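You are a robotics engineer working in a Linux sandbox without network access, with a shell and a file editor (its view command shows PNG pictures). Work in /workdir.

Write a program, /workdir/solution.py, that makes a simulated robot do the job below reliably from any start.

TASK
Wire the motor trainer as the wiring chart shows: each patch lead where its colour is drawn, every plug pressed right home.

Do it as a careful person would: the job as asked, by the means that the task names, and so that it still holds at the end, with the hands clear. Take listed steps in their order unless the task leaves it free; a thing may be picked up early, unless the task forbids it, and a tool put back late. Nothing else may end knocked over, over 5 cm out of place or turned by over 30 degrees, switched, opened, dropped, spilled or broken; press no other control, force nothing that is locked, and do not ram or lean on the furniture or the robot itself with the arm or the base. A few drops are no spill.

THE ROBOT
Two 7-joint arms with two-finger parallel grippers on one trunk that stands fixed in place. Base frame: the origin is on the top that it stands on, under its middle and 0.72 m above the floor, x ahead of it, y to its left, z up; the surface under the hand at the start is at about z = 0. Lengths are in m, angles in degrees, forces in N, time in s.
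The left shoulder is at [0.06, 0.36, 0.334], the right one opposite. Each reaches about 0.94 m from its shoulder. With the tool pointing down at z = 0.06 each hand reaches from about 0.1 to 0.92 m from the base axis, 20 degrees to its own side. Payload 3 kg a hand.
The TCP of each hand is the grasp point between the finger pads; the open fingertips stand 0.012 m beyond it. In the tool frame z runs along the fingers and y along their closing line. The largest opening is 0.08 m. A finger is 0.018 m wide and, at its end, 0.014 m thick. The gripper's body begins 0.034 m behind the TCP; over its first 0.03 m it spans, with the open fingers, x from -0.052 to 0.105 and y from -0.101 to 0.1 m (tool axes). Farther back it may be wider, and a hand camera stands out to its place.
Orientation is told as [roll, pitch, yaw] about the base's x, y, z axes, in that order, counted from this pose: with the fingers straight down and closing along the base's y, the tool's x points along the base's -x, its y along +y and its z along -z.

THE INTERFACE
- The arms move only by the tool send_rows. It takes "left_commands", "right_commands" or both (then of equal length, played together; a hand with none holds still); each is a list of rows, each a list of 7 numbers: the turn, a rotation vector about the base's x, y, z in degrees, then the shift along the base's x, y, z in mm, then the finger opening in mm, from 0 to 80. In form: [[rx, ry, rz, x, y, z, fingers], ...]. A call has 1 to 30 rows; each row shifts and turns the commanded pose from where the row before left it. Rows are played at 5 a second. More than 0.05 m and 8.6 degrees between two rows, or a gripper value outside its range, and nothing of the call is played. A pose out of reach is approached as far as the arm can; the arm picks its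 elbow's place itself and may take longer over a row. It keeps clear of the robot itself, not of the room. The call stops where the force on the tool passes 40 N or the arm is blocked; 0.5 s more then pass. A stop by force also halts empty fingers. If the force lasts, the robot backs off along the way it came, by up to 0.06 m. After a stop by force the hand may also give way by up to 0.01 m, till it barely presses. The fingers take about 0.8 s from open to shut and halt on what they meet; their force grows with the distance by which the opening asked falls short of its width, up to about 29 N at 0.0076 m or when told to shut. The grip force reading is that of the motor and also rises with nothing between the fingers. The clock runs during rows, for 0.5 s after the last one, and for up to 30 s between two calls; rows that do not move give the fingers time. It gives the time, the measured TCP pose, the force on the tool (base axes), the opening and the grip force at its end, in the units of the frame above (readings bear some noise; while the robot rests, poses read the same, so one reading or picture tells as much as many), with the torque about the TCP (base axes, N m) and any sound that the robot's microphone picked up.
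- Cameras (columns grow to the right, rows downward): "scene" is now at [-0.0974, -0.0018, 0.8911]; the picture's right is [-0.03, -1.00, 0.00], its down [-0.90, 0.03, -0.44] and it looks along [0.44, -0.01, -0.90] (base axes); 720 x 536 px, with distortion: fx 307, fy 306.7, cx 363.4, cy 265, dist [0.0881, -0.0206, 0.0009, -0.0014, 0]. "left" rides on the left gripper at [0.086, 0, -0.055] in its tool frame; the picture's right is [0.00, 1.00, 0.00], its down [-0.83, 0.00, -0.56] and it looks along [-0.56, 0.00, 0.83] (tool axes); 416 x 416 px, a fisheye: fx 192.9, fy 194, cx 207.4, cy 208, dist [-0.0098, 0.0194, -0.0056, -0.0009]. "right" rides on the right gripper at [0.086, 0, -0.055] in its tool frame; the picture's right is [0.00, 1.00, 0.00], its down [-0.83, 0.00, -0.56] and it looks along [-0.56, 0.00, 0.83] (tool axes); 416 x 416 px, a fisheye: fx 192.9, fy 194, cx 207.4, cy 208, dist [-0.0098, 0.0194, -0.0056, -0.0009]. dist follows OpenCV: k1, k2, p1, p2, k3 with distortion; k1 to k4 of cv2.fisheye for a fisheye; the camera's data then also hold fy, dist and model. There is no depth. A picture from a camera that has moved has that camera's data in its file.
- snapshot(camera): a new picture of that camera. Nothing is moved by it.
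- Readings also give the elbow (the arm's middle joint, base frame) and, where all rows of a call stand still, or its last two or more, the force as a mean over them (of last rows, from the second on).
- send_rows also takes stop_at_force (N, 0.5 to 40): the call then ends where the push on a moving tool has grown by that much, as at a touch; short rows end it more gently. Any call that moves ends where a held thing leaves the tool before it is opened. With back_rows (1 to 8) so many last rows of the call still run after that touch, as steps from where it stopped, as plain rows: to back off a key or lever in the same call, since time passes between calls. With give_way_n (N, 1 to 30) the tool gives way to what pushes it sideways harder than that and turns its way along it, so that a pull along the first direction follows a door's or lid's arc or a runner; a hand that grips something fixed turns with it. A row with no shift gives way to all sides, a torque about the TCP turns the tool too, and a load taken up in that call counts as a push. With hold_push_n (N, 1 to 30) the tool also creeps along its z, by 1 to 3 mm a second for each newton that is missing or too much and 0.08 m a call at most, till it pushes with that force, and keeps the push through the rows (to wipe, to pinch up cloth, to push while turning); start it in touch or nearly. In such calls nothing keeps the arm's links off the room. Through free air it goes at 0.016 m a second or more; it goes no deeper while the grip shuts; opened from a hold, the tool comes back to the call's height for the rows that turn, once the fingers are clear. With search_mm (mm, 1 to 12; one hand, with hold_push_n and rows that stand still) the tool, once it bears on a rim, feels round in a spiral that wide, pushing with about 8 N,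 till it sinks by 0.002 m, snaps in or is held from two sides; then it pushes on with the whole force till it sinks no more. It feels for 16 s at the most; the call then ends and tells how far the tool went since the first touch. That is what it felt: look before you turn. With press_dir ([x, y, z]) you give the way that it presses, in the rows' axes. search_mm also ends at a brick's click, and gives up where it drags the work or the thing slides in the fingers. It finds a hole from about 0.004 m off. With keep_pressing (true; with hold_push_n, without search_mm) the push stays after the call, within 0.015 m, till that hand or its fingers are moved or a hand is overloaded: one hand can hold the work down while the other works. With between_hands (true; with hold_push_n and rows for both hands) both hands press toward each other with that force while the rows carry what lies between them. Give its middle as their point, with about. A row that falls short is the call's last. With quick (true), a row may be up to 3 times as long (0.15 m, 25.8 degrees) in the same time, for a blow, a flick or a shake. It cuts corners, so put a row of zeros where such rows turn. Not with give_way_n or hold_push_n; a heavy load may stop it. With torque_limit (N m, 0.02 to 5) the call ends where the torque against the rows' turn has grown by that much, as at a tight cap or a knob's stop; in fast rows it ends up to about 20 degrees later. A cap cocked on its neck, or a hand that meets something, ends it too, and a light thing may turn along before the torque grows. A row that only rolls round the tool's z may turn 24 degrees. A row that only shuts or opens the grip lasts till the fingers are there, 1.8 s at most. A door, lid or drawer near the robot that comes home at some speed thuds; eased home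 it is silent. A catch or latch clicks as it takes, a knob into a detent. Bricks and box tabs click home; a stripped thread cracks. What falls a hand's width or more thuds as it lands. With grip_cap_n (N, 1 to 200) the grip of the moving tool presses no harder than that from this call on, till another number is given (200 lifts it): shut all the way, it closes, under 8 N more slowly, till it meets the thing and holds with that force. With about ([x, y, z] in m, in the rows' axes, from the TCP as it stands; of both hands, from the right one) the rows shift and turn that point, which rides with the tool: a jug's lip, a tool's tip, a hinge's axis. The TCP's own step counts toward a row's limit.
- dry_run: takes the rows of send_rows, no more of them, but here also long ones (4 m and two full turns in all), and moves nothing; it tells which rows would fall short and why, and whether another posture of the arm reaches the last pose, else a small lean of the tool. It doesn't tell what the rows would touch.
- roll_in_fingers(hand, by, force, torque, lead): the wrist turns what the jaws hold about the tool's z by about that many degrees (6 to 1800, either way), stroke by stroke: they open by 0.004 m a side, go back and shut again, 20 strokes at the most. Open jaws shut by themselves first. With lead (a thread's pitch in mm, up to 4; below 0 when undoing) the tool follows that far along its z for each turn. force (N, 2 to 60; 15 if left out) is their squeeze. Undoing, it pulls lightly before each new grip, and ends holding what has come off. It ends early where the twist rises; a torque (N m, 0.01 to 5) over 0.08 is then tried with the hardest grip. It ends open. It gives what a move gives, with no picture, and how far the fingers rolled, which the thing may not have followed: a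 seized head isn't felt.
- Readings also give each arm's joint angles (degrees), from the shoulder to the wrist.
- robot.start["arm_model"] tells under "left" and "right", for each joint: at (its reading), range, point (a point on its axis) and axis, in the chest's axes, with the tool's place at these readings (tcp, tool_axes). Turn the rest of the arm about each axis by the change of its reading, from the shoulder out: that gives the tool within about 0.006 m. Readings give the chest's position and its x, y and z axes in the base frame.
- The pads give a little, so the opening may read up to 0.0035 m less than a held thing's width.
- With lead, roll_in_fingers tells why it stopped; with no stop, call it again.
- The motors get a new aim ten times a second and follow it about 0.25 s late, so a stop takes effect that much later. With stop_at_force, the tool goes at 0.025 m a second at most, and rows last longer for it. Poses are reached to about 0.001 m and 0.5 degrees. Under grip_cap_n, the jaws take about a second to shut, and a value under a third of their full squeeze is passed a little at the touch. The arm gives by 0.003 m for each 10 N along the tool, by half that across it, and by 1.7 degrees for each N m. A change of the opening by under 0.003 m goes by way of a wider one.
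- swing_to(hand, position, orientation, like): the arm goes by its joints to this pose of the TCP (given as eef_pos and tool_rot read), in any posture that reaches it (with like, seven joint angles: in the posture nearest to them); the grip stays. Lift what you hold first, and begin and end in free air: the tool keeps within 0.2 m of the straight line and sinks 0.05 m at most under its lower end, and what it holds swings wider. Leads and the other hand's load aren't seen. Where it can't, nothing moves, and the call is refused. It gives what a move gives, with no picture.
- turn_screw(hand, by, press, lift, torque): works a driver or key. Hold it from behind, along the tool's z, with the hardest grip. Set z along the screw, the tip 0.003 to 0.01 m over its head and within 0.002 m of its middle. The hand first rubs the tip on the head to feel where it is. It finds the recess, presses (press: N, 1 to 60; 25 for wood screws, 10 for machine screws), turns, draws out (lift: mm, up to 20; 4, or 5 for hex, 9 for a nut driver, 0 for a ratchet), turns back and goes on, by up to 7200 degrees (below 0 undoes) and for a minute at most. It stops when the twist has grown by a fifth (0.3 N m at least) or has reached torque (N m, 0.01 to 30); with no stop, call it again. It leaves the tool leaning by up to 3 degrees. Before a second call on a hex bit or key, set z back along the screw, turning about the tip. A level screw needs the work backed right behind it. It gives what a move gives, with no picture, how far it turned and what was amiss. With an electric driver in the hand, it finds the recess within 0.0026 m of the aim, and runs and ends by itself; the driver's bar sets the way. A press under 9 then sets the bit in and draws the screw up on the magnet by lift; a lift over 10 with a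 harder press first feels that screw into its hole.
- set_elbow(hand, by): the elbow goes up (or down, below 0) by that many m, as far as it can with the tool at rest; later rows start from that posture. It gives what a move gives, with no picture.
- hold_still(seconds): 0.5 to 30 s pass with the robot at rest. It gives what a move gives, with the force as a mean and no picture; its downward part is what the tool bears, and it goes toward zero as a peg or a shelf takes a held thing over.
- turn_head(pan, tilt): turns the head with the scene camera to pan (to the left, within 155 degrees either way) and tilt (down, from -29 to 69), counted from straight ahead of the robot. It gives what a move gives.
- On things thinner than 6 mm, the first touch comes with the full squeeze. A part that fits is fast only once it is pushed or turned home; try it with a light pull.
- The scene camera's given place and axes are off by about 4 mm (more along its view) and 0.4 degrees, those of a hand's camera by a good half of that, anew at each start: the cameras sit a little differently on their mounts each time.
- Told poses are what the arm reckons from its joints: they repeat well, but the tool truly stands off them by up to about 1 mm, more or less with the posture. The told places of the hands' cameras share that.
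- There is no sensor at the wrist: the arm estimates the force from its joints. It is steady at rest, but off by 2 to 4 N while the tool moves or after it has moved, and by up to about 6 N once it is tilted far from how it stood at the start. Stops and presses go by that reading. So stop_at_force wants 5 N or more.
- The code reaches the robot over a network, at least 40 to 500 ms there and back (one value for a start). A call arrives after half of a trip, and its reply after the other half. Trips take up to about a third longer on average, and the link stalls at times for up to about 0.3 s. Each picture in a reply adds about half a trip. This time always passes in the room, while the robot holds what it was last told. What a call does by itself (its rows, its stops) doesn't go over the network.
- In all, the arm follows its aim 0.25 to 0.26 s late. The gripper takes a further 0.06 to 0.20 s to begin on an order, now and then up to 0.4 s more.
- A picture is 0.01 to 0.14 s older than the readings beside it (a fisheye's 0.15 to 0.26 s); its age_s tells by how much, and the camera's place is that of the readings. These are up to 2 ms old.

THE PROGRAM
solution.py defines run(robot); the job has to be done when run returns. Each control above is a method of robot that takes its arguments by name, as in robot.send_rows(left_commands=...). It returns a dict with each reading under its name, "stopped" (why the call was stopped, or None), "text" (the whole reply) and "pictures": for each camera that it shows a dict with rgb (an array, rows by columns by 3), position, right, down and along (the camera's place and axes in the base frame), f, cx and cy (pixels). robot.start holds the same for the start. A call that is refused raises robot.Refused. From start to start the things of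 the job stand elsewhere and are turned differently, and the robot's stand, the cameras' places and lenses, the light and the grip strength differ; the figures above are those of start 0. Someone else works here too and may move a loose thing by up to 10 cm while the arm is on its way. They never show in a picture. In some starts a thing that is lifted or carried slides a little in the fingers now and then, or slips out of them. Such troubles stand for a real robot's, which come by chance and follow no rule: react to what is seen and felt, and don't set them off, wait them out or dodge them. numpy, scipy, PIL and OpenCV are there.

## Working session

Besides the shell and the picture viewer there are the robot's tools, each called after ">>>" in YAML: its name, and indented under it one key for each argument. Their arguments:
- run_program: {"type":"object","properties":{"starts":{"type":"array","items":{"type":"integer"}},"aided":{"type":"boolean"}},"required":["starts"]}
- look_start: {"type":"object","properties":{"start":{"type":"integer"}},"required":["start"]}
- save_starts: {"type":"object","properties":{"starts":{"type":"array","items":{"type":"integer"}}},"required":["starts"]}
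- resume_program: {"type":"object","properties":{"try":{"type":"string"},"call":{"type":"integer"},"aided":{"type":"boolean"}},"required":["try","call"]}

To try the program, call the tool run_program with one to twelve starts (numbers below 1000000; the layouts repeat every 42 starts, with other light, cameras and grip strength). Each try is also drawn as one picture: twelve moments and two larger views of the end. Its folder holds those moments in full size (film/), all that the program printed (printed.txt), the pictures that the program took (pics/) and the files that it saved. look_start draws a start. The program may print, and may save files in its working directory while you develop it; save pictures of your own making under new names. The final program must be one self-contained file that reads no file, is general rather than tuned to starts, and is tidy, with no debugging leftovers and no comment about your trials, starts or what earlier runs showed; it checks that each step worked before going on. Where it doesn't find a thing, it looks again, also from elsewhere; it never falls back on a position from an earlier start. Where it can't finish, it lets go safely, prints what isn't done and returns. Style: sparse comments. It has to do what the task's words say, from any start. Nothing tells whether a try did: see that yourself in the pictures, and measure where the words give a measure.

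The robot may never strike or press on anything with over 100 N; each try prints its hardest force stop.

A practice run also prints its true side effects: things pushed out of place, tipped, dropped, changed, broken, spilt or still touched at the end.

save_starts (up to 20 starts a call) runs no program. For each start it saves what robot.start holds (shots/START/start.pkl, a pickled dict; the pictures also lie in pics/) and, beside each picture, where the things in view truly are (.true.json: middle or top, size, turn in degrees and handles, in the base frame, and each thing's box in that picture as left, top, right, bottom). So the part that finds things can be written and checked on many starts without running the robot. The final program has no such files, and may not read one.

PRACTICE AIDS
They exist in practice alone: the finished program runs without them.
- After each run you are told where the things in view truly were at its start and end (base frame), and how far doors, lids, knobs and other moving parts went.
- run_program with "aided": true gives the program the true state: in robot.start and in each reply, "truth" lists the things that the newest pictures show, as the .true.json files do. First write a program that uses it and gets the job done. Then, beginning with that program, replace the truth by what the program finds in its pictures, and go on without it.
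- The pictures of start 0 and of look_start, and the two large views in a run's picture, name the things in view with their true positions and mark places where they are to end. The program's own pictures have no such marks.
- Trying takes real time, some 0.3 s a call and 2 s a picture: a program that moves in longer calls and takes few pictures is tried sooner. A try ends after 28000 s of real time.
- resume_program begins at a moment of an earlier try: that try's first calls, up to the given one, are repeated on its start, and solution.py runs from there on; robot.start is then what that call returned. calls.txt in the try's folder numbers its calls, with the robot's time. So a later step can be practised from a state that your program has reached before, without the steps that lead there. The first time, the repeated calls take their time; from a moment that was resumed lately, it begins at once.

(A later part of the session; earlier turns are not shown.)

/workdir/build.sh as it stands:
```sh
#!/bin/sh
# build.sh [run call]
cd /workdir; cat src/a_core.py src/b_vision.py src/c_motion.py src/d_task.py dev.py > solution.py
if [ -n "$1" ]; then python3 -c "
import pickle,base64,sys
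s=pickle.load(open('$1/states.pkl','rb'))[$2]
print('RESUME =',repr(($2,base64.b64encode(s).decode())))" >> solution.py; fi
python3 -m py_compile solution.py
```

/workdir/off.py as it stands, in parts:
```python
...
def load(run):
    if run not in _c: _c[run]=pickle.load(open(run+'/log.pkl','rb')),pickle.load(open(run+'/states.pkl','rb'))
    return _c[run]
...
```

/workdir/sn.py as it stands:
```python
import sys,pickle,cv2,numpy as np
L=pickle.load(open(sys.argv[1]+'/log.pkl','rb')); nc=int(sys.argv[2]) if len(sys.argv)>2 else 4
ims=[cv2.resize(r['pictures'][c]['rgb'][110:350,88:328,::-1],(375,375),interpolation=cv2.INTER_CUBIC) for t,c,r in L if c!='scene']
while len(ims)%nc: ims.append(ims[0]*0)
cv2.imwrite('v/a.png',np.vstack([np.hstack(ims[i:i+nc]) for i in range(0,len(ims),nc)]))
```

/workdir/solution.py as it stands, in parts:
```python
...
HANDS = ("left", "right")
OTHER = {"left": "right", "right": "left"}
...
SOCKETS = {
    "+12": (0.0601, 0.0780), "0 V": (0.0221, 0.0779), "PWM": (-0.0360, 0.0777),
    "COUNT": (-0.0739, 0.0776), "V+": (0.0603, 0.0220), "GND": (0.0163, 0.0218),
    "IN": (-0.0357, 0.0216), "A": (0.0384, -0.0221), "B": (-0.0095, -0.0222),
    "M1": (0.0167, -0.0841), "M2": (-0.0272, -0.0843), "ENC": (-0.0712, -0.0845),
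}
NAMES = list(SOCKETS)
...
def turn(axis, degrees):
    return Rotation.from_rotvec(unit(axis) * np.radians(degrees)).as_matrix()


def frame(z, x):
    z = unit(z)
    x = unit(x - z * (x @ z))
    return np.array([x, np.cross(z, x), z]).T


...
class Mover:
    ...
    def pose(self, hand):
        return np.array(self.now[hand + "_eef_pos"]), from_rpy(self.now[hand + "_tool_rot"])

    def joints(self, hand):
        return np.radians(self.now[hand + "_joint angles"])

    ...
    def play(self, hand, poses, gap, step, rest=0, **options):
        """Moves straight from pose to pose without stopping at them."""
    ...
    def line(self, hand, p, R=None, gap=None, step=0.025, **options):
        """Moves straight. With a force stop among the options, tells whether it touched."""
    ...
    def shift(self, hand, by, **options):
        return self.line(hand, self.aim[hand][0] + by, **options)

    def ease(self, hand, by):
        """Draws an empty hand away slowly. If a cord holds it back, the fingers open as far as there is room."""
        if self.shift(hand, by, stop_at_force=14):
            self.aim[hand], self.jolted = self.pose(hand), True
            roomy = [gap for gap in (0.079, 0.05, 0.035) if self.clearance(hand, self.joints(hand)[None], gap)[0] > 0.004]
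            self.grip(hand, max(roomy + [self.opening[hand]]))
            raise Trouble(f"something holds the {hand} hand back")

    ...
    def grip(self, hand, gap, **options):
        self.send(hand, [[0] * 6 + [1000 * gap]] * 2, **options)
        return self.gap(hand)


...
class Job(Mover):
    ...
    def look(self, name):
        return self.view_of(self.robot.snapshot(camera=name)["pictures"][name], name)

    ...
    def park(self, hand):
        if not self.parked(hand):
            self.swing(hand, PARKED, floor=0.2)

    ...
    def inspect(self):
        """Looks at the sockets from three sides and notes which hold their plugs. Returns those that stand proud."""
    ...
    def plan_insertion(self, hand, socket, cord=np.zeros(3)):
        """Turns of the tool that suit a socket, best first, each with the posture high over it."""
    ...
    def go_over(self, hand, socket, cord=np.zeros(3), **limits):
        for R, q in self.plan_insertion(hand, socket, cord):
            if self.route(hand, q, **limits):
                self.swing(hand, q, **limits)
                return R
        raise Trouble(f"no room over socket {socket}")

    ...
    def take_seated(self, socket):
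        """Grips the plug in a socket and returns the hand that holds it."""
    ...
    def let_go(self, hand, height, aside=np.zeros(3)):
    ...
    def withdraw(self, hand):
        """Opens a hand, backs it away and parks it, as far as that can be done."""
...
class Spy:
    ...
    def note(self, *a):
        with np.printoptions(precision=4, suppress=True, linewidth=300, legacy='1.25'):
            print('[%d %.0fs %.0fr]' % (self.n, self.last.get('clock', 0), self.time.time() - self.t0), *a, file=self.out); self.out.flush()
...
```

View /workdir/v/a.png

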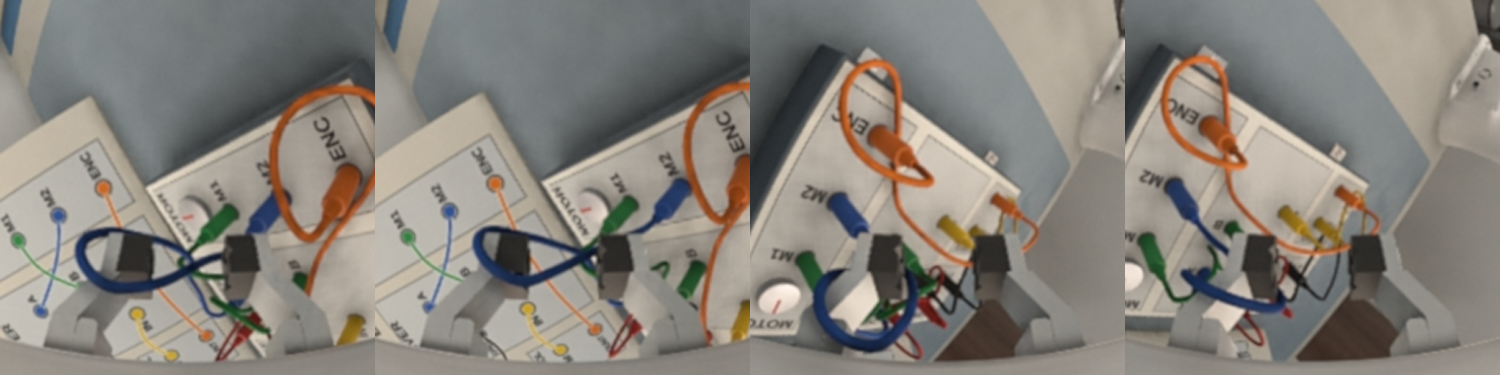

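```bash
cd /workdir && cat > spy_unhook.py <<'E'
def try_twist(job, hand, twists, gap=None, back=0.025):
    p, R = job.pose(hand); R = frame(-Z, R[:, 0]); job.aim[hand] = job.pose(hand)
    def go(*poses):
        job.play(hand, list(poses), None, 0.015); job.aim[hand] = job.pose(hand)
    if gap: go((p - back * Z, R)); job.grip(hand, gap)
    at = 0
    for twist in twists:
        go(*[(p - back * Z, turn(Z, a) @ R) for a in np.linspace(at, twist, 4)]); at = twist
        job.look(hand)
        note('twist', twist, np.degrees(job.joints(hand)))
        held = job.shift(hand, 0.11 * Z, stop_at_force=6)
        job.aim[hand] = job.pose(hand)
        job.look(hand)
        if not held: print('free at', twist); return
    print('still held')
E
./build.sh runs/029_start26 948; cat spy_unhook.py >> solution.py; echo "FIRST=lambda job: try_twist(job,'right',(70,-70,-140,-200),0.025)" >> solution.py
```

```text
(no output)
```

>>> resume_program:
  try: "029_start26"
  call: 948

```text
start 26: the program ran to its end; ended at 1757 s after 6 calls; force stops 0; side effects: none; picture: runs/034_start26/film.png
truly, at the start (base frame, m): red patch lead middle [0.226, 0.117, 0.003]; red banana plug middle [0.154, 0.082, 0.006], turned -80.0 degrees; red banana plug middle [0.159, 0.052, 0.006], turned -80.0 degrees; black patch lead middle [0.271, 0.234, 0.003]; black banana plug middle [0.178, 0.22, 0.006], turned -72.0 degrees; black banana plug middle [0.187, 0.192, 0.006], turned -72.0 degrees; yellow patch lead middle [0.417, 0.332, 0.003]; yellow banana plug middle [0.324, 0.323, 0.006], turned -75.0 degrees; yellow banana plug middle [0.332, 0.294, 0.006], turned -75.0 degrees; blue patch lead middle [0.465, -0.164, 0.003]; blue banana plug middle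 [0.378, -0.151, 0.006], turned -97.0 degrees; blue banana plug middle [0.374, -0.181, 0.006], turned -97.0 degrees; green patch lead middle [0.297, -0.125, 0.005]; green banana plug middle [0.209, -0.099, 0.006], turned -71.0 degrees; green banana plug middle [0.219, -0.127, 0.006], turned -71.0 degrees; orange patch lead middle [0.431, -0.253, 0.002]
truly, at the end (base frame, m): red patch lead middle [0.415, 0.063, 0.059]; red banana plug middle [0.425, 0.098, 0.046], turned 76.0 degrees; red banana plug middle [0.425, 0.042, 0.045], turned 77.0 degrees; black patch lead middle [0.367, 0.107, 0.064]; black banana plug middle [0.381, 0.042, 0.045], turned -98.0 degrees; black banana plug middle [0.387, 0.098, 0.046], turned 0.0 degrees; yellow patch lead middle [0.316, 0.109, 0.065]; yellow banana plug middle [0.329, 0.042, 0.045], turned -74.0 degrees; yellow banana plug middle [0.329, 0.098, 0.045], turned -1.0 degrees; blue patch lead middle [0.364, -0.071, 0.093]; blue banana plug middle [0.403, -0.002, 0.045], turned 160.0 degrees; blue banana plug middle [0.337, -0.064, 0.046], turned 174.0 degrees; green patch lead middle [0.373, -0.025, 0.071]; green banana plug middle [0.355, -0.002, 0.046], turned -147.0 degrees; green banana plug middle [0.381, -0.064, 0.046], turned -179.0 degrees; orange patch lead middle [0.303, -0.021, 0.068]
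free at 70
```

```bash
cd /workdir && R=$(ls -d runs/* | tail -1); grep -v snap $R/trace.txt | cut -c1-150; python3 sn.py $R
```

```text
[949 1746s 2r]     <lambda>>try_twist>go r [0.3159, -0.0846, 0.1226] [0, 0, 45] F [-0.4, 0.3, 0.0] gap 0.0792 
[950 1748s 5r]     <lambda>>try_twist>grip r [0.3156, -0.0845, 0.1221] [0, 0, 45] F [-0.7, -0.5, 0.0] gap 0.025 
[951 1751s 12r]     <lambda>>try_twist>go r [0.3157, -0.0826, 0.1157] [0, 0, 116] F [0.9, -0.4, -0.5] gap 0.025 
[952 1751s 14r] twist 70 [ 19.7  -1.6  28.1 160.4   1.5  20.9 -69.2]
[953 1756s 19r]     <lambda>>try_twist>line r [0.315, -0.0829, 0.2255] [0, 0, 115] F [-0.4, 0.1, -0.5] gap 0.025 
```

View /workdir/v/a.png

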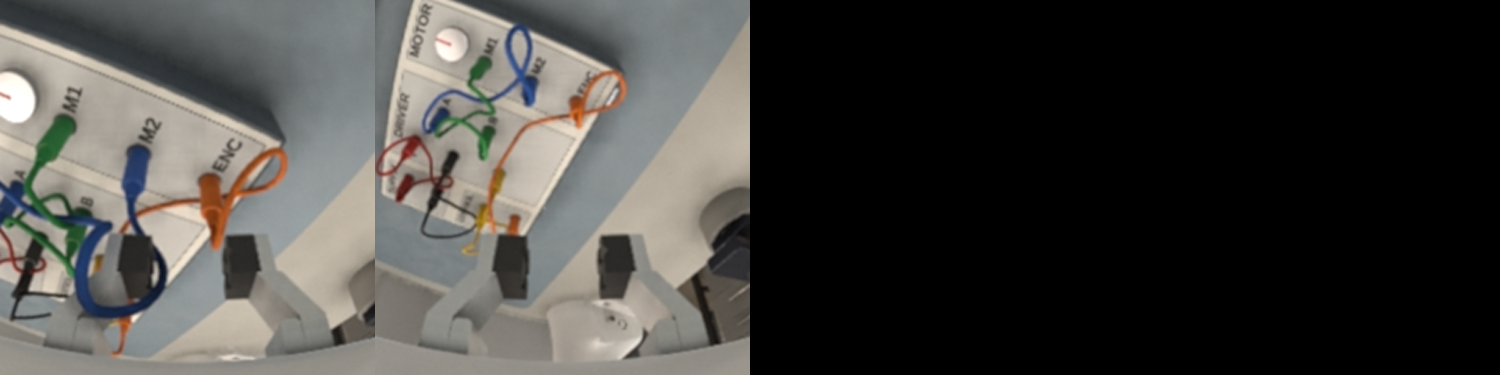

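```bash
cd /workdir && cat >> spy_unhook.py <<'E'
def zs(job):
    job.look('scene'); r = job.robot.r.snapshot(camera='scene')
    note([(t['name'][:3], round(1000 * t['middle'][2], 1)) for t in r['truth'] if 'plug' in t['name']] if isinstance(r['truth'], list) else r['truth'])
def tamp(self, socket):
    hand = next(hand for hand in HANDS[::1 if SOCKETS[socket][1] > 0 else -1] if self.plan_insertion(hand, socket))
    self.park(OTHER[hand])
    if self.opening[hand]: self.grip(hand, 0)
    home = self.home(hand, socket, self.go_over(hand, socket, floor=0.17))
    self.line(hand, home + 0.05 * Z)
    self.line(hand, home + 0.015 * Z, stop_at_force=16)
    note(socket, self.pose(hand)[0] - home)
    self.look(hand)
    self.ease(hand, 0.1 * Z)
def test(job):
    try_twist(job,'right',(-70,70,-140),0.025)
    job.withdraw('right'); zs(job)
    for name in ('B', 'IN', 'GND'):
        hand = job.take_seated(name); job.shift(hand, 0.005 * Z, step=0.002); job.let_go(hand, 0.25, aside=0.03 * job.aim[hand][1][:, 0])
    for h in HANDS: job.withdraw(h)
    zs(job)
    job.inspect()
    for name in NAMES: tamp(job, name)
    for h in HANDS: job.withdraw(h)
    zs(job)
    job.inspect()
E
./build.sh runs/029_start26 948; cat spy_unhook.py >> solution.py; echo "FIRST=test" >> solution.py; python3 -c "
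import json,glob;print(str(json.load(open(glob.glob('shots/*/pics/*scene.true.json')[0])))[:500])"
```

```text
{'time_s': 0.0, 'things': [{'name': 'red patch lead', 'centre': [0.25, 0.145, 0.003], 'corners': [[0.202, 0.108, 0.006], [0.212, 0.08, 0.006], [0.291, 0.189, 0.002], [0.275, 0.202, 0.002]], 'top_z': 0.006, 'box': [293, 281, 338, 314]}, {'name': 'red banana plug', 'centre': [0.18, 0.099, 0.006], 'size': [0.011, 0.011, 0.05], 'yaw': -69.0, 'tilt': 90, 'foot_top_z': [0.0, 0.011], 'box': [325, 313, 332, 332]}, {'name': 'red banana plug', 'centre': [0.191, 0.071, 0.006], 'size': [0.011, 0.011, 0.05],
```

>>> resume_program:
  try: "029_start26"
  call: 948
  aided: true

```text
start 26: the program ran to its end; ended at 1777 s after 17 calls; force stops 0; side effects: none; picture: runs/035_start26/film.png
truly, at the start (base frame, m): red patch lead middle [0.226, 0.117, 0.003]; red banana plug middle [0.154, 0.082, 0.006], turned -80.0 degrees; red banana plug middle [0.159, 0.052, 0.006], turned -80.0 degrees; black patch lead middle [0.271, 0.234, 0.003]; black banana plug middle [0.178, 0.22, 0.006], turned -72.0 degrees; black banana plug middle [0.187, 0.192, 0.006], turned -72.0 degrees; yellow patch lead middle [0.417, 0.332, 0.003]; yellow banana plug middle [0.324, 0.323, 0.006], turned -75.0 degrees; yellow banana plug middle [0.332, 0.294, 0.006], turned -75.0 degrees; blue patch lead middle [0.465, -0.164, 0.003]; blue banana plug middle [0.378, -0.151, 0.006], turned -97.0 degrees; blue banana plug middle [0.374, -0.181, 0.006], turned -97.0 degrees; green patch lead middle [0.297, -0.125, 0.005]; green banana plug middle [0.209, -0.099, 0.006], turned -71.0 degrees; green banana plug middle [0.219, -0.127, 0.006], turned -71.0 degrees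; orange patch lead middle [0.431, -0.253, 0.002]
truly, at the end (base frame, m): red patch lead middle [0.415, 0.063, 0.059]; red banana plug middle [0.425, 0.042, 0.045], turned 77.0 degrees; black patch lead middle [0.367, 0.107, 0.064]; black banana plug middle [0.381, 0.042, 0.045], turned -98.0 degrees; black banana plug middle [0.387, 0.098, 0.046], turned 0.0 degrees; yellow patch lead middle [0.316, 0.109, 0.065]; yellow banana plug middle [0.329, 0.042, 0.045], turned -74.0 degrees; blue patch lead middle [0.36, -0.073, 0.096]; blue banana plug middle [0.337, -0.064, 0.046], turned 172.0 degrees; green patch lead middle [0.373, -0.025, 0.071]; green banana plug middle [0.355, -0.002, 0.046], turned -147.0 degrees; orange patch lead middle [0.303, -0.021, 0.068]; orange banana plug middle [0.293, -0.064, 0.045], turned -166.0 degrees; orange banana plug middle [0.291, 0.098, 0.046], turned -15.0 degrees; test motor middle [0.445, -0.875, 0.059], turned 0.0 degrees
free at 70
ob)
                           ~~^^^^^
  File "solution.py", line 2003, in zs
    note([(t['name'][:3], round(1000 * t['middle'][2], 1)) for t in r['truth'] if 'plug' in t['name']] if isinstance(r['truth'], list) else r['truth'])
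                                       ~^^^^^^^^^^
KeyError: 'middle'
```

```bash
cd /workdir; R=$(ls -d runs/* | tail -1); grep -v -e snap -e swing -e settle -e 'tamp>ease' -e withdraw $R/trace.txt | cut -c1-250
```

```text
[949 1746s 2r]     test>try_twist>go r [0.3159, -0.0846, 0.1226] [0, 0, 45] F [-0.4, 0.3, 0.0] gap 0.0792 
[950 1748s 5r]     test>try_twist>grip r [0.3156, -0.0845, 0.1221] [0, 0, 45] F [-0.7, -0.5, 0.0] gap 0.025 
[951 1751s 11r]     test>try_twist>go r [0.3163, -0.0823, 0.1152] [0, 0, -25] F [1.0, 0.5, 0.4] gap 0.0247 
[952 1751s 13r] twist -70 [ 15.6  -1.3  32.2 160.1   1.8  21.3  70.8]
[953 1753s 17r]     test>try_twist>line r [0.3163, -0.0822, 0.1292] [0, 0, -25] F [1.4, 1.5, -2.4] gap 0.0244 stopped in row 1 (right hand): the force on the tool changed by as much as was asked; the 
[955 1758s 27r]     test>try_twist>go r [0.3155, -0.0823, 0.1154] [0, 0, 116] F [0.1, -0.7, 0.3] gap 0.025 
[956 1758s 29r] twist 70 [ 20.4  -1.4  27.4 160.3   1.6  21.2 -69.2]
[957 1764s 34r]     test>try_twist>line r [0.3146, -0.0824, 0.2258] [0, 0, 115] F [0.1, 0.3, 0.6] gap 0.025 
[964 1776s 45r] Traceback (most recent call last):
  File "solution.py", line 1969, in run
    if FIRST: FIRST(job); raise Stop()
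              ~~~~~^^^^^
  File "solution.py", line 2016, in test
                           ~~^^^^^
  File "solution.py", line 2003, in zs
    note([(t['name'][:3], round(1000 * t['middle'][2], 1)) for t in r['truth'] if 'plug' in t['name']] if isinstance(r['truth'], list) else r['truth'])
                                       ~^^^^^^^^^^
KeyError: 'middle'
```

```bash
cd /workdir && ls && wc -l src/*.py dev.py && cat src/a_core.py && cat spy_unhook.py && cat dev.py && cat build.sh
```

```text
__pycache__
base.py
build.sh
cal.py
ch.py
col.py
dev.py
e.py
e1.py
e2.py
e3.py
e4.py
e5.py
e6.py
e7.py
e8.py
e9.py
ed.py
grid.py
k1.py
k2.py
kin.py
lg.py
lib0.py
mont.py
off.py
p1.py
p2.py
pics
runs
shots
sn.py
solution.py
spy_hook.py
spy_unhook.py
src
src_v16
src_v21
src_v25
src_v26
src_v27
src_v28
start0
t1.py
t10.py
t11.py
t12.py
t13.py
t14.py
t15.py
t16.py
t17.py
t18.py
t19.py
t2.py
t20.py
t21.py
t22.py
t23.py
t24.py
t3.py
t30.py
t4.py
t5.py
t6.py
t7.py
t8.py
t9.py
tb.sh
tr.sh
tri.py
v
  251 src/a_core.py
  479 src/b_vision.py
  243 src/c_motion.py
  896 src/d_task.py
  115 dev.py
 1984 total
"""Wires the motor trainer as its chart shows.

The plugs lie flat and have to go in upright: one hand picks a plug up by its
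pin, the other takes it over by the body and presses it into its socket.
"""
from collections import Counter, namedtuple
from contextlib import suppress
from itertools import product

import cv2
import numpy as np
from scipy.optimize import least_squares, linear_sum_assignment
from scipy.spatial.transform import Rotation

X, Y, Z = np.eye(3)
DOWN = np.diag([-1.0, 1.0, -1.0])
EYE = np.array([0.086, 0, -0.055])
HANDS = ("left", "right")
OTHER = {"left": "right", "right": "left"}

# The trainer's face, measured from its middle (x away from the robot, y to the left).
SOCKETS = {
    "+12": (0.0601, 0.0780), "0 V": (0.0221, 0.0779), "PWM": (-0.0360, 0.0777),
    "COUNT": (-0.0739, 0.0776), "V+": (0.0603, 0.0220), "GND": (0.0163, 0.0218),
    "IN": (-0.0357, 0.0216), "A": (0.0384, -0.0221), "B": (-0.0095, -0.0222),
    "M1": (0.0167, -0.0841), "M2": (-0.0272, -0.0843), "ENC": (-0.0712, -0.0845),
}
NAMES = list(SOCKETS)
LAYOUT = np.array(list(SOCKETS.values()))
SOCKET_TOP, RING_TOP = 0.035, 0.0365
TRAINER_HALF = np.array([0.098, 0.129, 0.035])
ROTOR = np.array([0.050, -0.092])

# The chart repeats the face, enlarged, on a leaning board.
CHART_LEAN, CHART_SCALE, CHART_MIDDLE, CHART_HEIGHT, CHART_WIDTH = 30.0, 1.4, 0.139, 0.303, 0.424

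# Hue and saturation of the leads' colours, with the trainer's face taken as white.
HUES = {"red": (0, 0.66), "orange": (22, 0.68), "yellow": (47, 0.64), "green": (137, 0.52), "blue": (-137, 0.58)}
COLOURS = [*HUES, "black"]

# A plug, measured from the front face of its body.
PIN, BODY, CONE, RADIUS = 0.017, 0.028, 0.008, 0.0055
PIN_FELT, CORD = 0.016, 0.27


class Trouble(Exception):
    """A step did not work out."""


def unit(v):
    v = np.asarray(v, float)
    return v / (np.linalg.norm(v, axis=-1, keepdims=True) + 1e-12)


def norm(v):
    return np.linalg.norm(v, axis=-1)


def turn(axis, degrees):
    return Rotation.from_rotvec(unit(axis) * np.radians(degrees)).as_matrix()


def frame(z, x):
    z = unit(z)
    x = unit(x - z * (x @ z))
    return np.array([x, np.cross(z, x), z]).T


def from_rpy(angles):
    return Rotation.from_euler("xyz", angles, degrees=True).as_matrix() @ DOWN


def angle_between(A, B):
    trace = np.einsum("...ij,...ij->...", A, B)
    return np.degrees(np.arccos(np.clip((trace - 1) / 2, -1, 1)))


def heading(degrees):
    return turn(Z, degrees) @ X


def box_distance(P, low, high):
    d = np.maximum(np.asarray(low) - P, P - np.asarray(high))
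    return norm(np.maximum(d, 0)) + np.minimum(d.max(-1), 0)


def post_distance(P, xy, top):
    return np.hypot(norm(P[..., :2] - xy), np.maximum(P[..., 2] - top, 0))


def hand_spheres(gap):
    """Spheres (x, y, z, radius) that fill the gripper, in the tool frame."""
    s = [(x, y, -0.047, 0.013) for x in (-0.008, 0.008) for y in np.linspace(-0.088, 0.088, 11)]
    s += [(0, y, -0.075, 0.031) for y in np.linspace(-0.072, 0.072, 5)]
    s += [(-0.038, y, z, 0.015) for y in (-0.008, 0.008) for z in (-0.053, -0.078)]
    s += [(*EYE, 0.021), (0.06, 0, -0.085, 0.014)]
    s += [(0, 0, -0.13, 0.047), (0, 0.055, -0.135, 0.027), (0, -0.055, -0.135, 0.027)]
    for side in (-1, 1):
        s += [(x, side * (gap / 2 + 0.017), -0.026, 0.009) for x in (-0.003, 0.003)]
        s += [(x, side * (gap / 2 + 0.011), -0.011, 0.007) for x in (-0.003, 0.003)]
        s += [(x, side * (gap / 2 + y), z, 0.004)
              for x in (-0.005, 0.005) for y in (0.004, 0.010) for z in (0.0, 0.008)]
    return np.array(s)


class Arm:
    """Kinematics of one arm, for many postures at once."""

    def __init__(self, start, hand):
        model = start["arm_model"][hand]
        chest = np.array(start["chest position"])
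        axes = np.array(start["chest axes"])
        self.q0 = np.radians(model["at"])
        self.limits = np.radians(model["range"])
        self.mid = self.limits.mean(1)
        self.half = self.limits[:, 1] - self.mid
        self.points = np.array(model["point"]) @ axes + chest
        self.axes = unit(np.array(model["axis"]) @ axes)
        self.tcp = np.array(model["tcp"]) @ axes + chest
        self.tool = (np.array(model["tool_axes"]) @ axes).T
        self.cross = np.array([np.cross(np.eye(3), a) for a in self.axes])
        self.inward = -np.sign(self.points[0, 1])
        self.seeds = np.radians([[q1, q2, q3, 140, q5, 40, 0]
                                 for q1, q2, q3 in ((25, 10, 20), (-25, 35, 75))
                                 for q5 in (-70, 10, 100)])

    def fk(self, Q):
        n = len(Q)
        R, t = np.tile(np.eye(3), (n, 1, 1)), np.zeros((n, 3))
        points, axes = np.empty((n, 7, 3)), np.empty((n, 7, 3))
        for i, K in enumerate(self.cross):
            points[:, i] = R @ self.points[i] + t
            axes[:, i] = R @ self.axes[i]
            d = (Q[:, i] - self.q0[i])[:, None, None]
            R = R @ (np.eye(3) + np.sin(d) * K + (1 - np.cos(d)) * (K @ K))
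            t = points[:, i] - R @ self.points[i]
        return R @ self.tcp + t, R @ self.tool, points, axes

    def ik(self, p, R, Q, steps=24, relax=True):
        """Postures for poses (p, R) from seeds Q, and their margin to the joint limits in degrees."""
        Q = np.array(Q, float)
        for step in range(steps):
            tcp, tool, points, axes = self.fk(Q)
            z = tool[:, :, 2]
            error = np.hstack([p - tcp, 0.3 * (R[:, :, 2] - z)])
            J = np.concatenate([np.cross(axes, tcp[:, None] - points),
                                0.3 * np.cross(axes, z[:, None])], 2)[:, :6]
            drift = np.zeros((len(Q), 6))
            if relax and step < steps - 5:
                u = ((Q - self.mid) / self.half)[:, :6]
                drift = -0.8 * u ** 7 - 0.25 * u * [1, 0.3, 1, 0, 0.3, 0]
            rest = error - np.einsum("nij,ni->nj", J, drift)
            G = np.swapaxes(J, 1, 2) @ J + 1e-4 * np.eye(6)
            dq = drift + (J @ np.linalg.solve(G, rest[..., None]))[..., 0]
            dq *= np.minimum(1, 0.4 / (np.abs(dq).max(1, keepdims=True) + 1e-9))
            Q[:, :6] = np.clip(Q[:, :6] + dq, *self.limits[:6].T)
        tcp, tool, _, axes = self.fk(Q)
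        have, want = tool[:, :, 0], R[:, :, 0]
        roll = np.arctan2((np.cross(have, want) * axes[:, 6]).sum(1), (have * want).sum(1))
        Q[:, 6] = (Q[:, 6] + roll - self.mid[6] + np.pi) % (2 * np.pi) - np.pi + self.mid[6]
        margin = np.degrees((self.half - np.abs(Q - self.mid)).min(1))
        missed = norm(p - tcp) + 0.3 * norm(R[:, :, 2] - tool[:, :, 2]) > 0.002
        return Q, np.where(missed, -90.0, margin)

    def spheres(self, Q, gap):
        """Centres and radii of spheres round the gripper and then round the links."""
        tcp, tool, points, axes = self.fk(Q)
        hand = hand_spheres(gap)
        shoulder, elbow, wrist = points[:, 1], points[:, 3], points[:, 5]
        upper, z = unit(points[:, 2] - shoulder), tool[:, :, 2]
        fore = axes[:, 4] * np.sign(((wrist - elbow) * axes[:, 4]).sum(1))[:, None]
        a, b, c = (self.inward * axes[:, i] for i in (1, 3, 5))
        links = [(tcp - 0.18 * z, 0.05), (tcp - 0.24 * z, 0.047), (wrist, 0.055), (wrist + 0.075 * c, 0.054),
                 (wrist - 0.08 * fore + 0.08 * c, 0.04), (wrist - 0.16 * fore + 0.05 * c, 0.05),
                 (wrist - 0.24 * fore, 0.06), (wrist - 0.31 * fore, 0.06), (elbow + 0.055 * b, 0.068),
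                 (elbow - 0.05 * b, 0.06), (shoulder + 0.19 * upper, 0.065), (shoulder + 0.1 * upper, 0.067),
                 (shoulder + 0.082 * a + 0.01 * Z, 0.068), (shoulder - 0.07 * a, 0.065)]
        centres = np.concatenate([tcp[:, None] + hand[:, :3] @ np.swapaxes(tool, 1, 2),
                                  np.stack([centre for centre, _ in links], 1)], 1)
        return centres, np.r_[hand[:, 3], [radius for _, radius in links]]

    def awkwardness(self, Q):
        tcp, _, points, axes = self.fk(Q)
        J = np.concatenate([np.cross(axes, tcp[:, None] - points), 0.3 * axes], 2)
        weakest = np.sqrt(np.abs(np.linalg.eigvalsh(np.swapaxes(J, 1, 2) @ J)[:, 0]))
        margin = np.degrees(self.half - np.abs(Q - self.mid))
        tight = (np.maximum(1 - margin / [30, 30, 30, 18, 30, 35, 25], 0) ** 2).sum(1)
        twisted = np.maximum(np.abs(Q[:, 2]) - 0.5, 0)
        return 2 * tight + np.maximum(1 - weakest / 0.05, 0) * 2 + np.maximum(0.55 - points[:, 3, 2], 0) * 5 + twisted


N_HAND = len(hand_spheres(0))
FINGERS = np.arange(N_HAND) >= N_HAND - 24
MARKS = [0, 10, 31]


class Room:
    """What stands in the arms' way."""

    def __init__(self, bases):
        self.bases = bases
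        self.trainer = None
        self.chart = None
        self.filled = {}

    def on_trainer(self, xy, z=SOCKET_TOP):
        xy = np.asarray(xy, float)
        flat = np.concatenate([xy, np.zeros_like(xy[..., :1])], -1)
        return flat @ turn(Z, self.trainer[2]).T + [*self.trainer[:2], z]

    def socket(self, name):
        return self.on_trainer(SOCKETS[name])

    def in_trainer_frame(self, P):
        return (P - [*self.trainer[:2], 0]) @ turn(Z, self.trainer[2])

    def trainer_distance(self, P):
        return box_distance(self.in_trainer_frame(P), -TRAINER_HALF, TRAINER_HALF)

    def chart_frame(self):
        """The middle of the chart's foot, and its axes: up the face, to the left, out of the face."""
        return np.array([*self.chart[:2], 0]), turn(Z, self.chart[2]) @ turn(Y, CHART_LEAN - 90)

    def chart_distance(self, P):
        foot, axes = self.chart_frame()
        half = CHART_WIDTH / 2
        return box_distance((P - foot) @ axes, (-0.01, -half, -0.2), (CHART_HEIGHT, half, 0))

    def reserve(self, P):
        """Distance from what needs a wider berth: the chart, and the zones that the robot keeps round its bases."""
        zones = [post_distance(P, base[:2], 0.13) - 0.108 for base in self.bases]
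        return np.min(zones + ([] if self.chart is None else [self.chart_distance(P) - 0.008]), 0)

    def distance(self, P, skip=None):
        """Distance from the wall, the next workplace, the robot's column and bases, and the work itself."""
        bench = P - (0.33, 0.1, 0) if self.trainer is None else self.in_trainer_frame(P)
        d = np.minimum(0.355 - bench[..., 0], box_distance(bench, (-0.215, -2, -1), (1, -0.47, 0.17)))
        d = np.minimum(d, box_distance(bench, (0.135, -2, -1), (1, -0.47, 0.32)))
        d = np.minimum(d, box_distance(P, (-0.06, -0.04, 0), (0.062, 0.04, 0.16)))
        d = np.minimum(d, box_distance(P, (-0.15, -0.035, 0), (0.03, 0.035, 1.0)))
        for base in self.bases:
            d = np.minimum(d, post_distance(P, base[:2], 0.26) - 0.072)
        if self.chart is not None:
            d = np.minimum(d, self.chart_distance(P))
        if self.trainer is not None:
            d = np.minimum(d, self.trainer_distance(P))
            d = np.minimum(d, post_distance(P, self.on_trainer(ROTOR)[:2], 0.042) - 0.018)
            for name in self.filled:
                if name != skip:
                    d = np.minimum(d, post_distance(P, self.socket(name)[:2], SOCKET_TOP + 0.032) - RADIUS)
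        return d
def try_twist(job, hand, twists, gap=None, back=0.025):
    p, R = job.pose(hand); R = frame(-Z, R[:, 0]); job.aim[hand] = job.pose(hand)
    def go(*poses):
        job.play(hand, list(poses), None, 0.015); job.aim[hand] = job.pose(hand)
    if gap: go((p - back * Z, R)); job.grip(hand, gap)
    at = 0
    for twist in twists:
        go(*[(p - back * Z, turn(Z, a) @ R) for a in np.linspace(at, twist, 4)]); at = twist
        job.look(hand)
        note('twist', twist, np.degrees(job.joints(hand)))
        held = job.shift(hand, 0.11 * Z, stop_at_force=6)
        job.aim[hand] = job.pose(hand)
        job.look(hand)
        if not held: print('free at', twist); return
    print('still held')
def zs(job):
    job.look('scene'); r = job.robot.r.snapshot(camera='scene')
    note([(t['name'][:3], round(1000 * t['middle'][2], 1)) for t in r['truth'] if 'plug' in t['name']] if isinstance(r['truth'], list) else r['truth'])
def tamp(self, socket):
    hand = next(hand for hand in HANDS[::1 if SOCKETS[socket][1] > 0 else -1] if self.plan_insertion(hand, socket))
    self.park(OTHER[hand])
    if self.opening[hand]: self.grip(hand, 0)
    home = self.home(hand, socket, self.go_over(hand, socket, floor=0.17))
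    self.line(hand, home + 0.05 * Z)
    self.line(hand, home + 0.015 * Z, stop_at_force=16)
    note(socket, self.pose(hand)[0] - home)
    self.look(hand)
    self.ease(hand, 0.1 * Z)
def test(job):
    try_twist(job,'right',(-70,70,-140),0.025)
    job.withdraw('right'); zs(job)
    for name in ('B', 'IN', 'GND'):
        hand = job.take_seated(name); job.shift(hand, 0.005 * Z, step=0.002); job.let_go(hand, 0.25, aside=0.03 * job.aim[hand][1][:, 0])
    for h in HANDS: job.withdraw(h)
    zs(job)
    job.inspect()
    for name in NAMES: tamp(job, name)
    for h in HANDS: job.withdraw(h)
    zs(job)
    job.inspect()


class Spy:
    """Development only: logs every call."""
    def __init__(self, robot):
        self.r = robot; self.start = robot.start; self.Refused = robot.Refused
        self.log = []; self.last = robot.start; self.n = 0; self.job = None; self.states = {}
        self.out = open('trace.txt', 'w')
        import time; self.time = time; self.t0 = time.time()
    def note(self, *a):
        with np.printoptions(precision=4, suppress=True, linewidth=300, legacy='1.25'):
            print('[%d %.0fs %.0fr]' % (self.n, self.last.get('clock', 0), self.time.time() - self.t0), *a, file=self.out); self.out.flush()
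    def keep(self):
        import pickle, zlib
        def plain(v):
            if isinstance(v, (Plug, Room, Arm, Camera)): return ('@', type(v).__name__, {k: plain(x) for k, x in v.__dict__.items() if k != 'grid'})
            if isinstance(v, dict): return {k: plain(x) for k, x in v.items() if k not in ('pictures', 'truth')}
            if isinstance(v, list): return [plain(x) for x in v]
            return v
        self.states[self.n] = zlib.compress(pickle.dumps({k: plain(v) for k, v in self.job.__dict__.items() if k not in ('robot', 'views', 'ground', 'study')}))
    def __getattr__(self, name):
        def call(**k):
            import sys
            f = sys._getframe(1); names = []
            while f and f.f_code.co_name not in ('run', 'work'): names.append(f.f_code.co_name); f = f.f_back
            tag = '>'.join(n for n in names[::-1] if n not in ('seat_plug', 'look', 'send', 'look_from', 'shift', '_seat', 'wire', 'attempt', '_study', 'hop', 'play', '_insp'))
            try: r = getattr(self.r, name)(**k)
            except self.Refused as e:
                self.keep(); self.note('REFUSED', name, tag, str(e)[:300], k if name == 'swing_to' else ''); raise
            self.n += 1
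            if name == 'snapshot':
                self.keep()
                self.log.append((tag, k['camera'], dict(pictures=r['pictures'], n=self.n)))
                self.note('snap', len(self.log) - 1, k['camera'], tag)
            else:
                self.last = r
                h = k.get('hand') or ('left' if 'left_commands' in k else 'right')
                heard = [l for l in r['text'].split('\n') if 'heard' in l]
                self.note('   ', tag, h[0], r[h + '_eef_pos'], [round(a) for a in r[h + '_tool_rot']], 'F', r[h + '_ft_force'], 'gap', r[h + '_finger_gap'], *heard, (r['stopped'] or '')[:90], *[l[:200] for l in r['text'].split('\n') if 'short' in l or 'reach' in l])
            return r
        return call
    def save(self):
        import pickle
        self.keep()
        pickle.dump(self.log, open('log.pkl', 'wb')); pickle.dump(self.states, open('states.pkl', 'wb'))


def revive(blob):
    import pickle, zlib
    def back(v):
        if isinstance(v, tuple) and len(v) == 3 and isinstance(v[0], str) and v[0] == '@':
            o = globals()[v[1]].__new__(globals()[v[1]]); o.__dict__.update(back(v[2]))
            if v[1] == 'Camera': o.grid = None
            return o
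        if isinstance(v, dict): return {k: back(x) for k, x in v.items()}
        if isinstance(v, list): return [back(x) for x in v]
        return v
    d = back(pickle.loads(zlib.decompress(blob)))
    class R: start = dict(d['now'], arm_model=None)
    job = Job.__new__(Job)
    real = Mover.__init__; Mover.__init__ = lambda s, r: None
    Job.__init__(job, None); Mover.__init__ = real
    job.barred = {h: [] for h in HANDS}; job.jolted = False; job.__dict__.update(d); job.views = []
    if job.room.trainer is not None: job.ground[job.room.trainer_distance(job.ground) < 0, 2] += SOCKET_TOP
    return job


RESUME = None
LIMIT = 999
CAP = 3600
CLOSE = False
FORCE = FIRST = None
class Stop(BaseException): pass
_seat0 = Job.seat_plug
def _seat(self, *a, **k):
    global LIMIT, FORCE
    LIMIT -= 1
    if LIMIT < 0 or self.now.get('clock', 0) > CAP: raise Stop()
    if isinstance(self.robot, Spy): self.robot.keep(); note('=====', *a)
    if FORCE:
        f, FORCE = FORCE, None
        return f(self)
    return _seat0(self, *a, **k)
Job.seat_plug = _seat
_trouble = Trouble.__init__
def _tr(self, *a):
    _trouble(self, *a)
    if 'SPY' in globals(): SPY.note('TROUBLE', *a); SPY.states.setdefault(SPY.n, None) or SPY.keep()
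Trouble.__init__ = _tr
def run(robot):
    global note, SPY
    SPY = spy = Spy(robot); note = spy.note
    try:
        if RESUME:
            import base64
            spy.job = job = revive(base64.b64decode(RESUME[1])); job.robot = spy; spy.n = RESUME[0]
            job.study = lambda: None
            job.study = type('S', (), {'__call__': lambda s: job.__dict__.pop('study')})()
        else: spy.job = job = Job(spy)
        if FIRST: FIRST(job); raise Stop()
        job.work(); job.finish()
    except Stop: pass
    except Exception:
        import traceback; spy.note(traceback.format_exc()); print(traceback.format_exc()[-300:])
    spy.save()

SHAKE = False
_inspect = Job.inspect
def _insp(self):
    global SHAKE
    r = _inspect(self)
    if SHAKE and len(self.room.filled) == 12:
        SHAKE = False; return set(self.room.filled)
    return r
Job.inspect = _insp
#!/bin/sh
# build.sh [run call]
cd /workdir; cat src/a_core.py src/b_vision.py src/c_motion.py src/d_task.py dev.py > solution.py
if [ -n "$1" ]; then python3 -c "
import pickle,base64,sys
s=pickle.load(open('$1/states.pkl','rb'))[$2]
print('RESUME =',repr(($2,base64.b64encode(s).decode())))" >> solution.py; fi
python3 -m py_compile solution.py
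```

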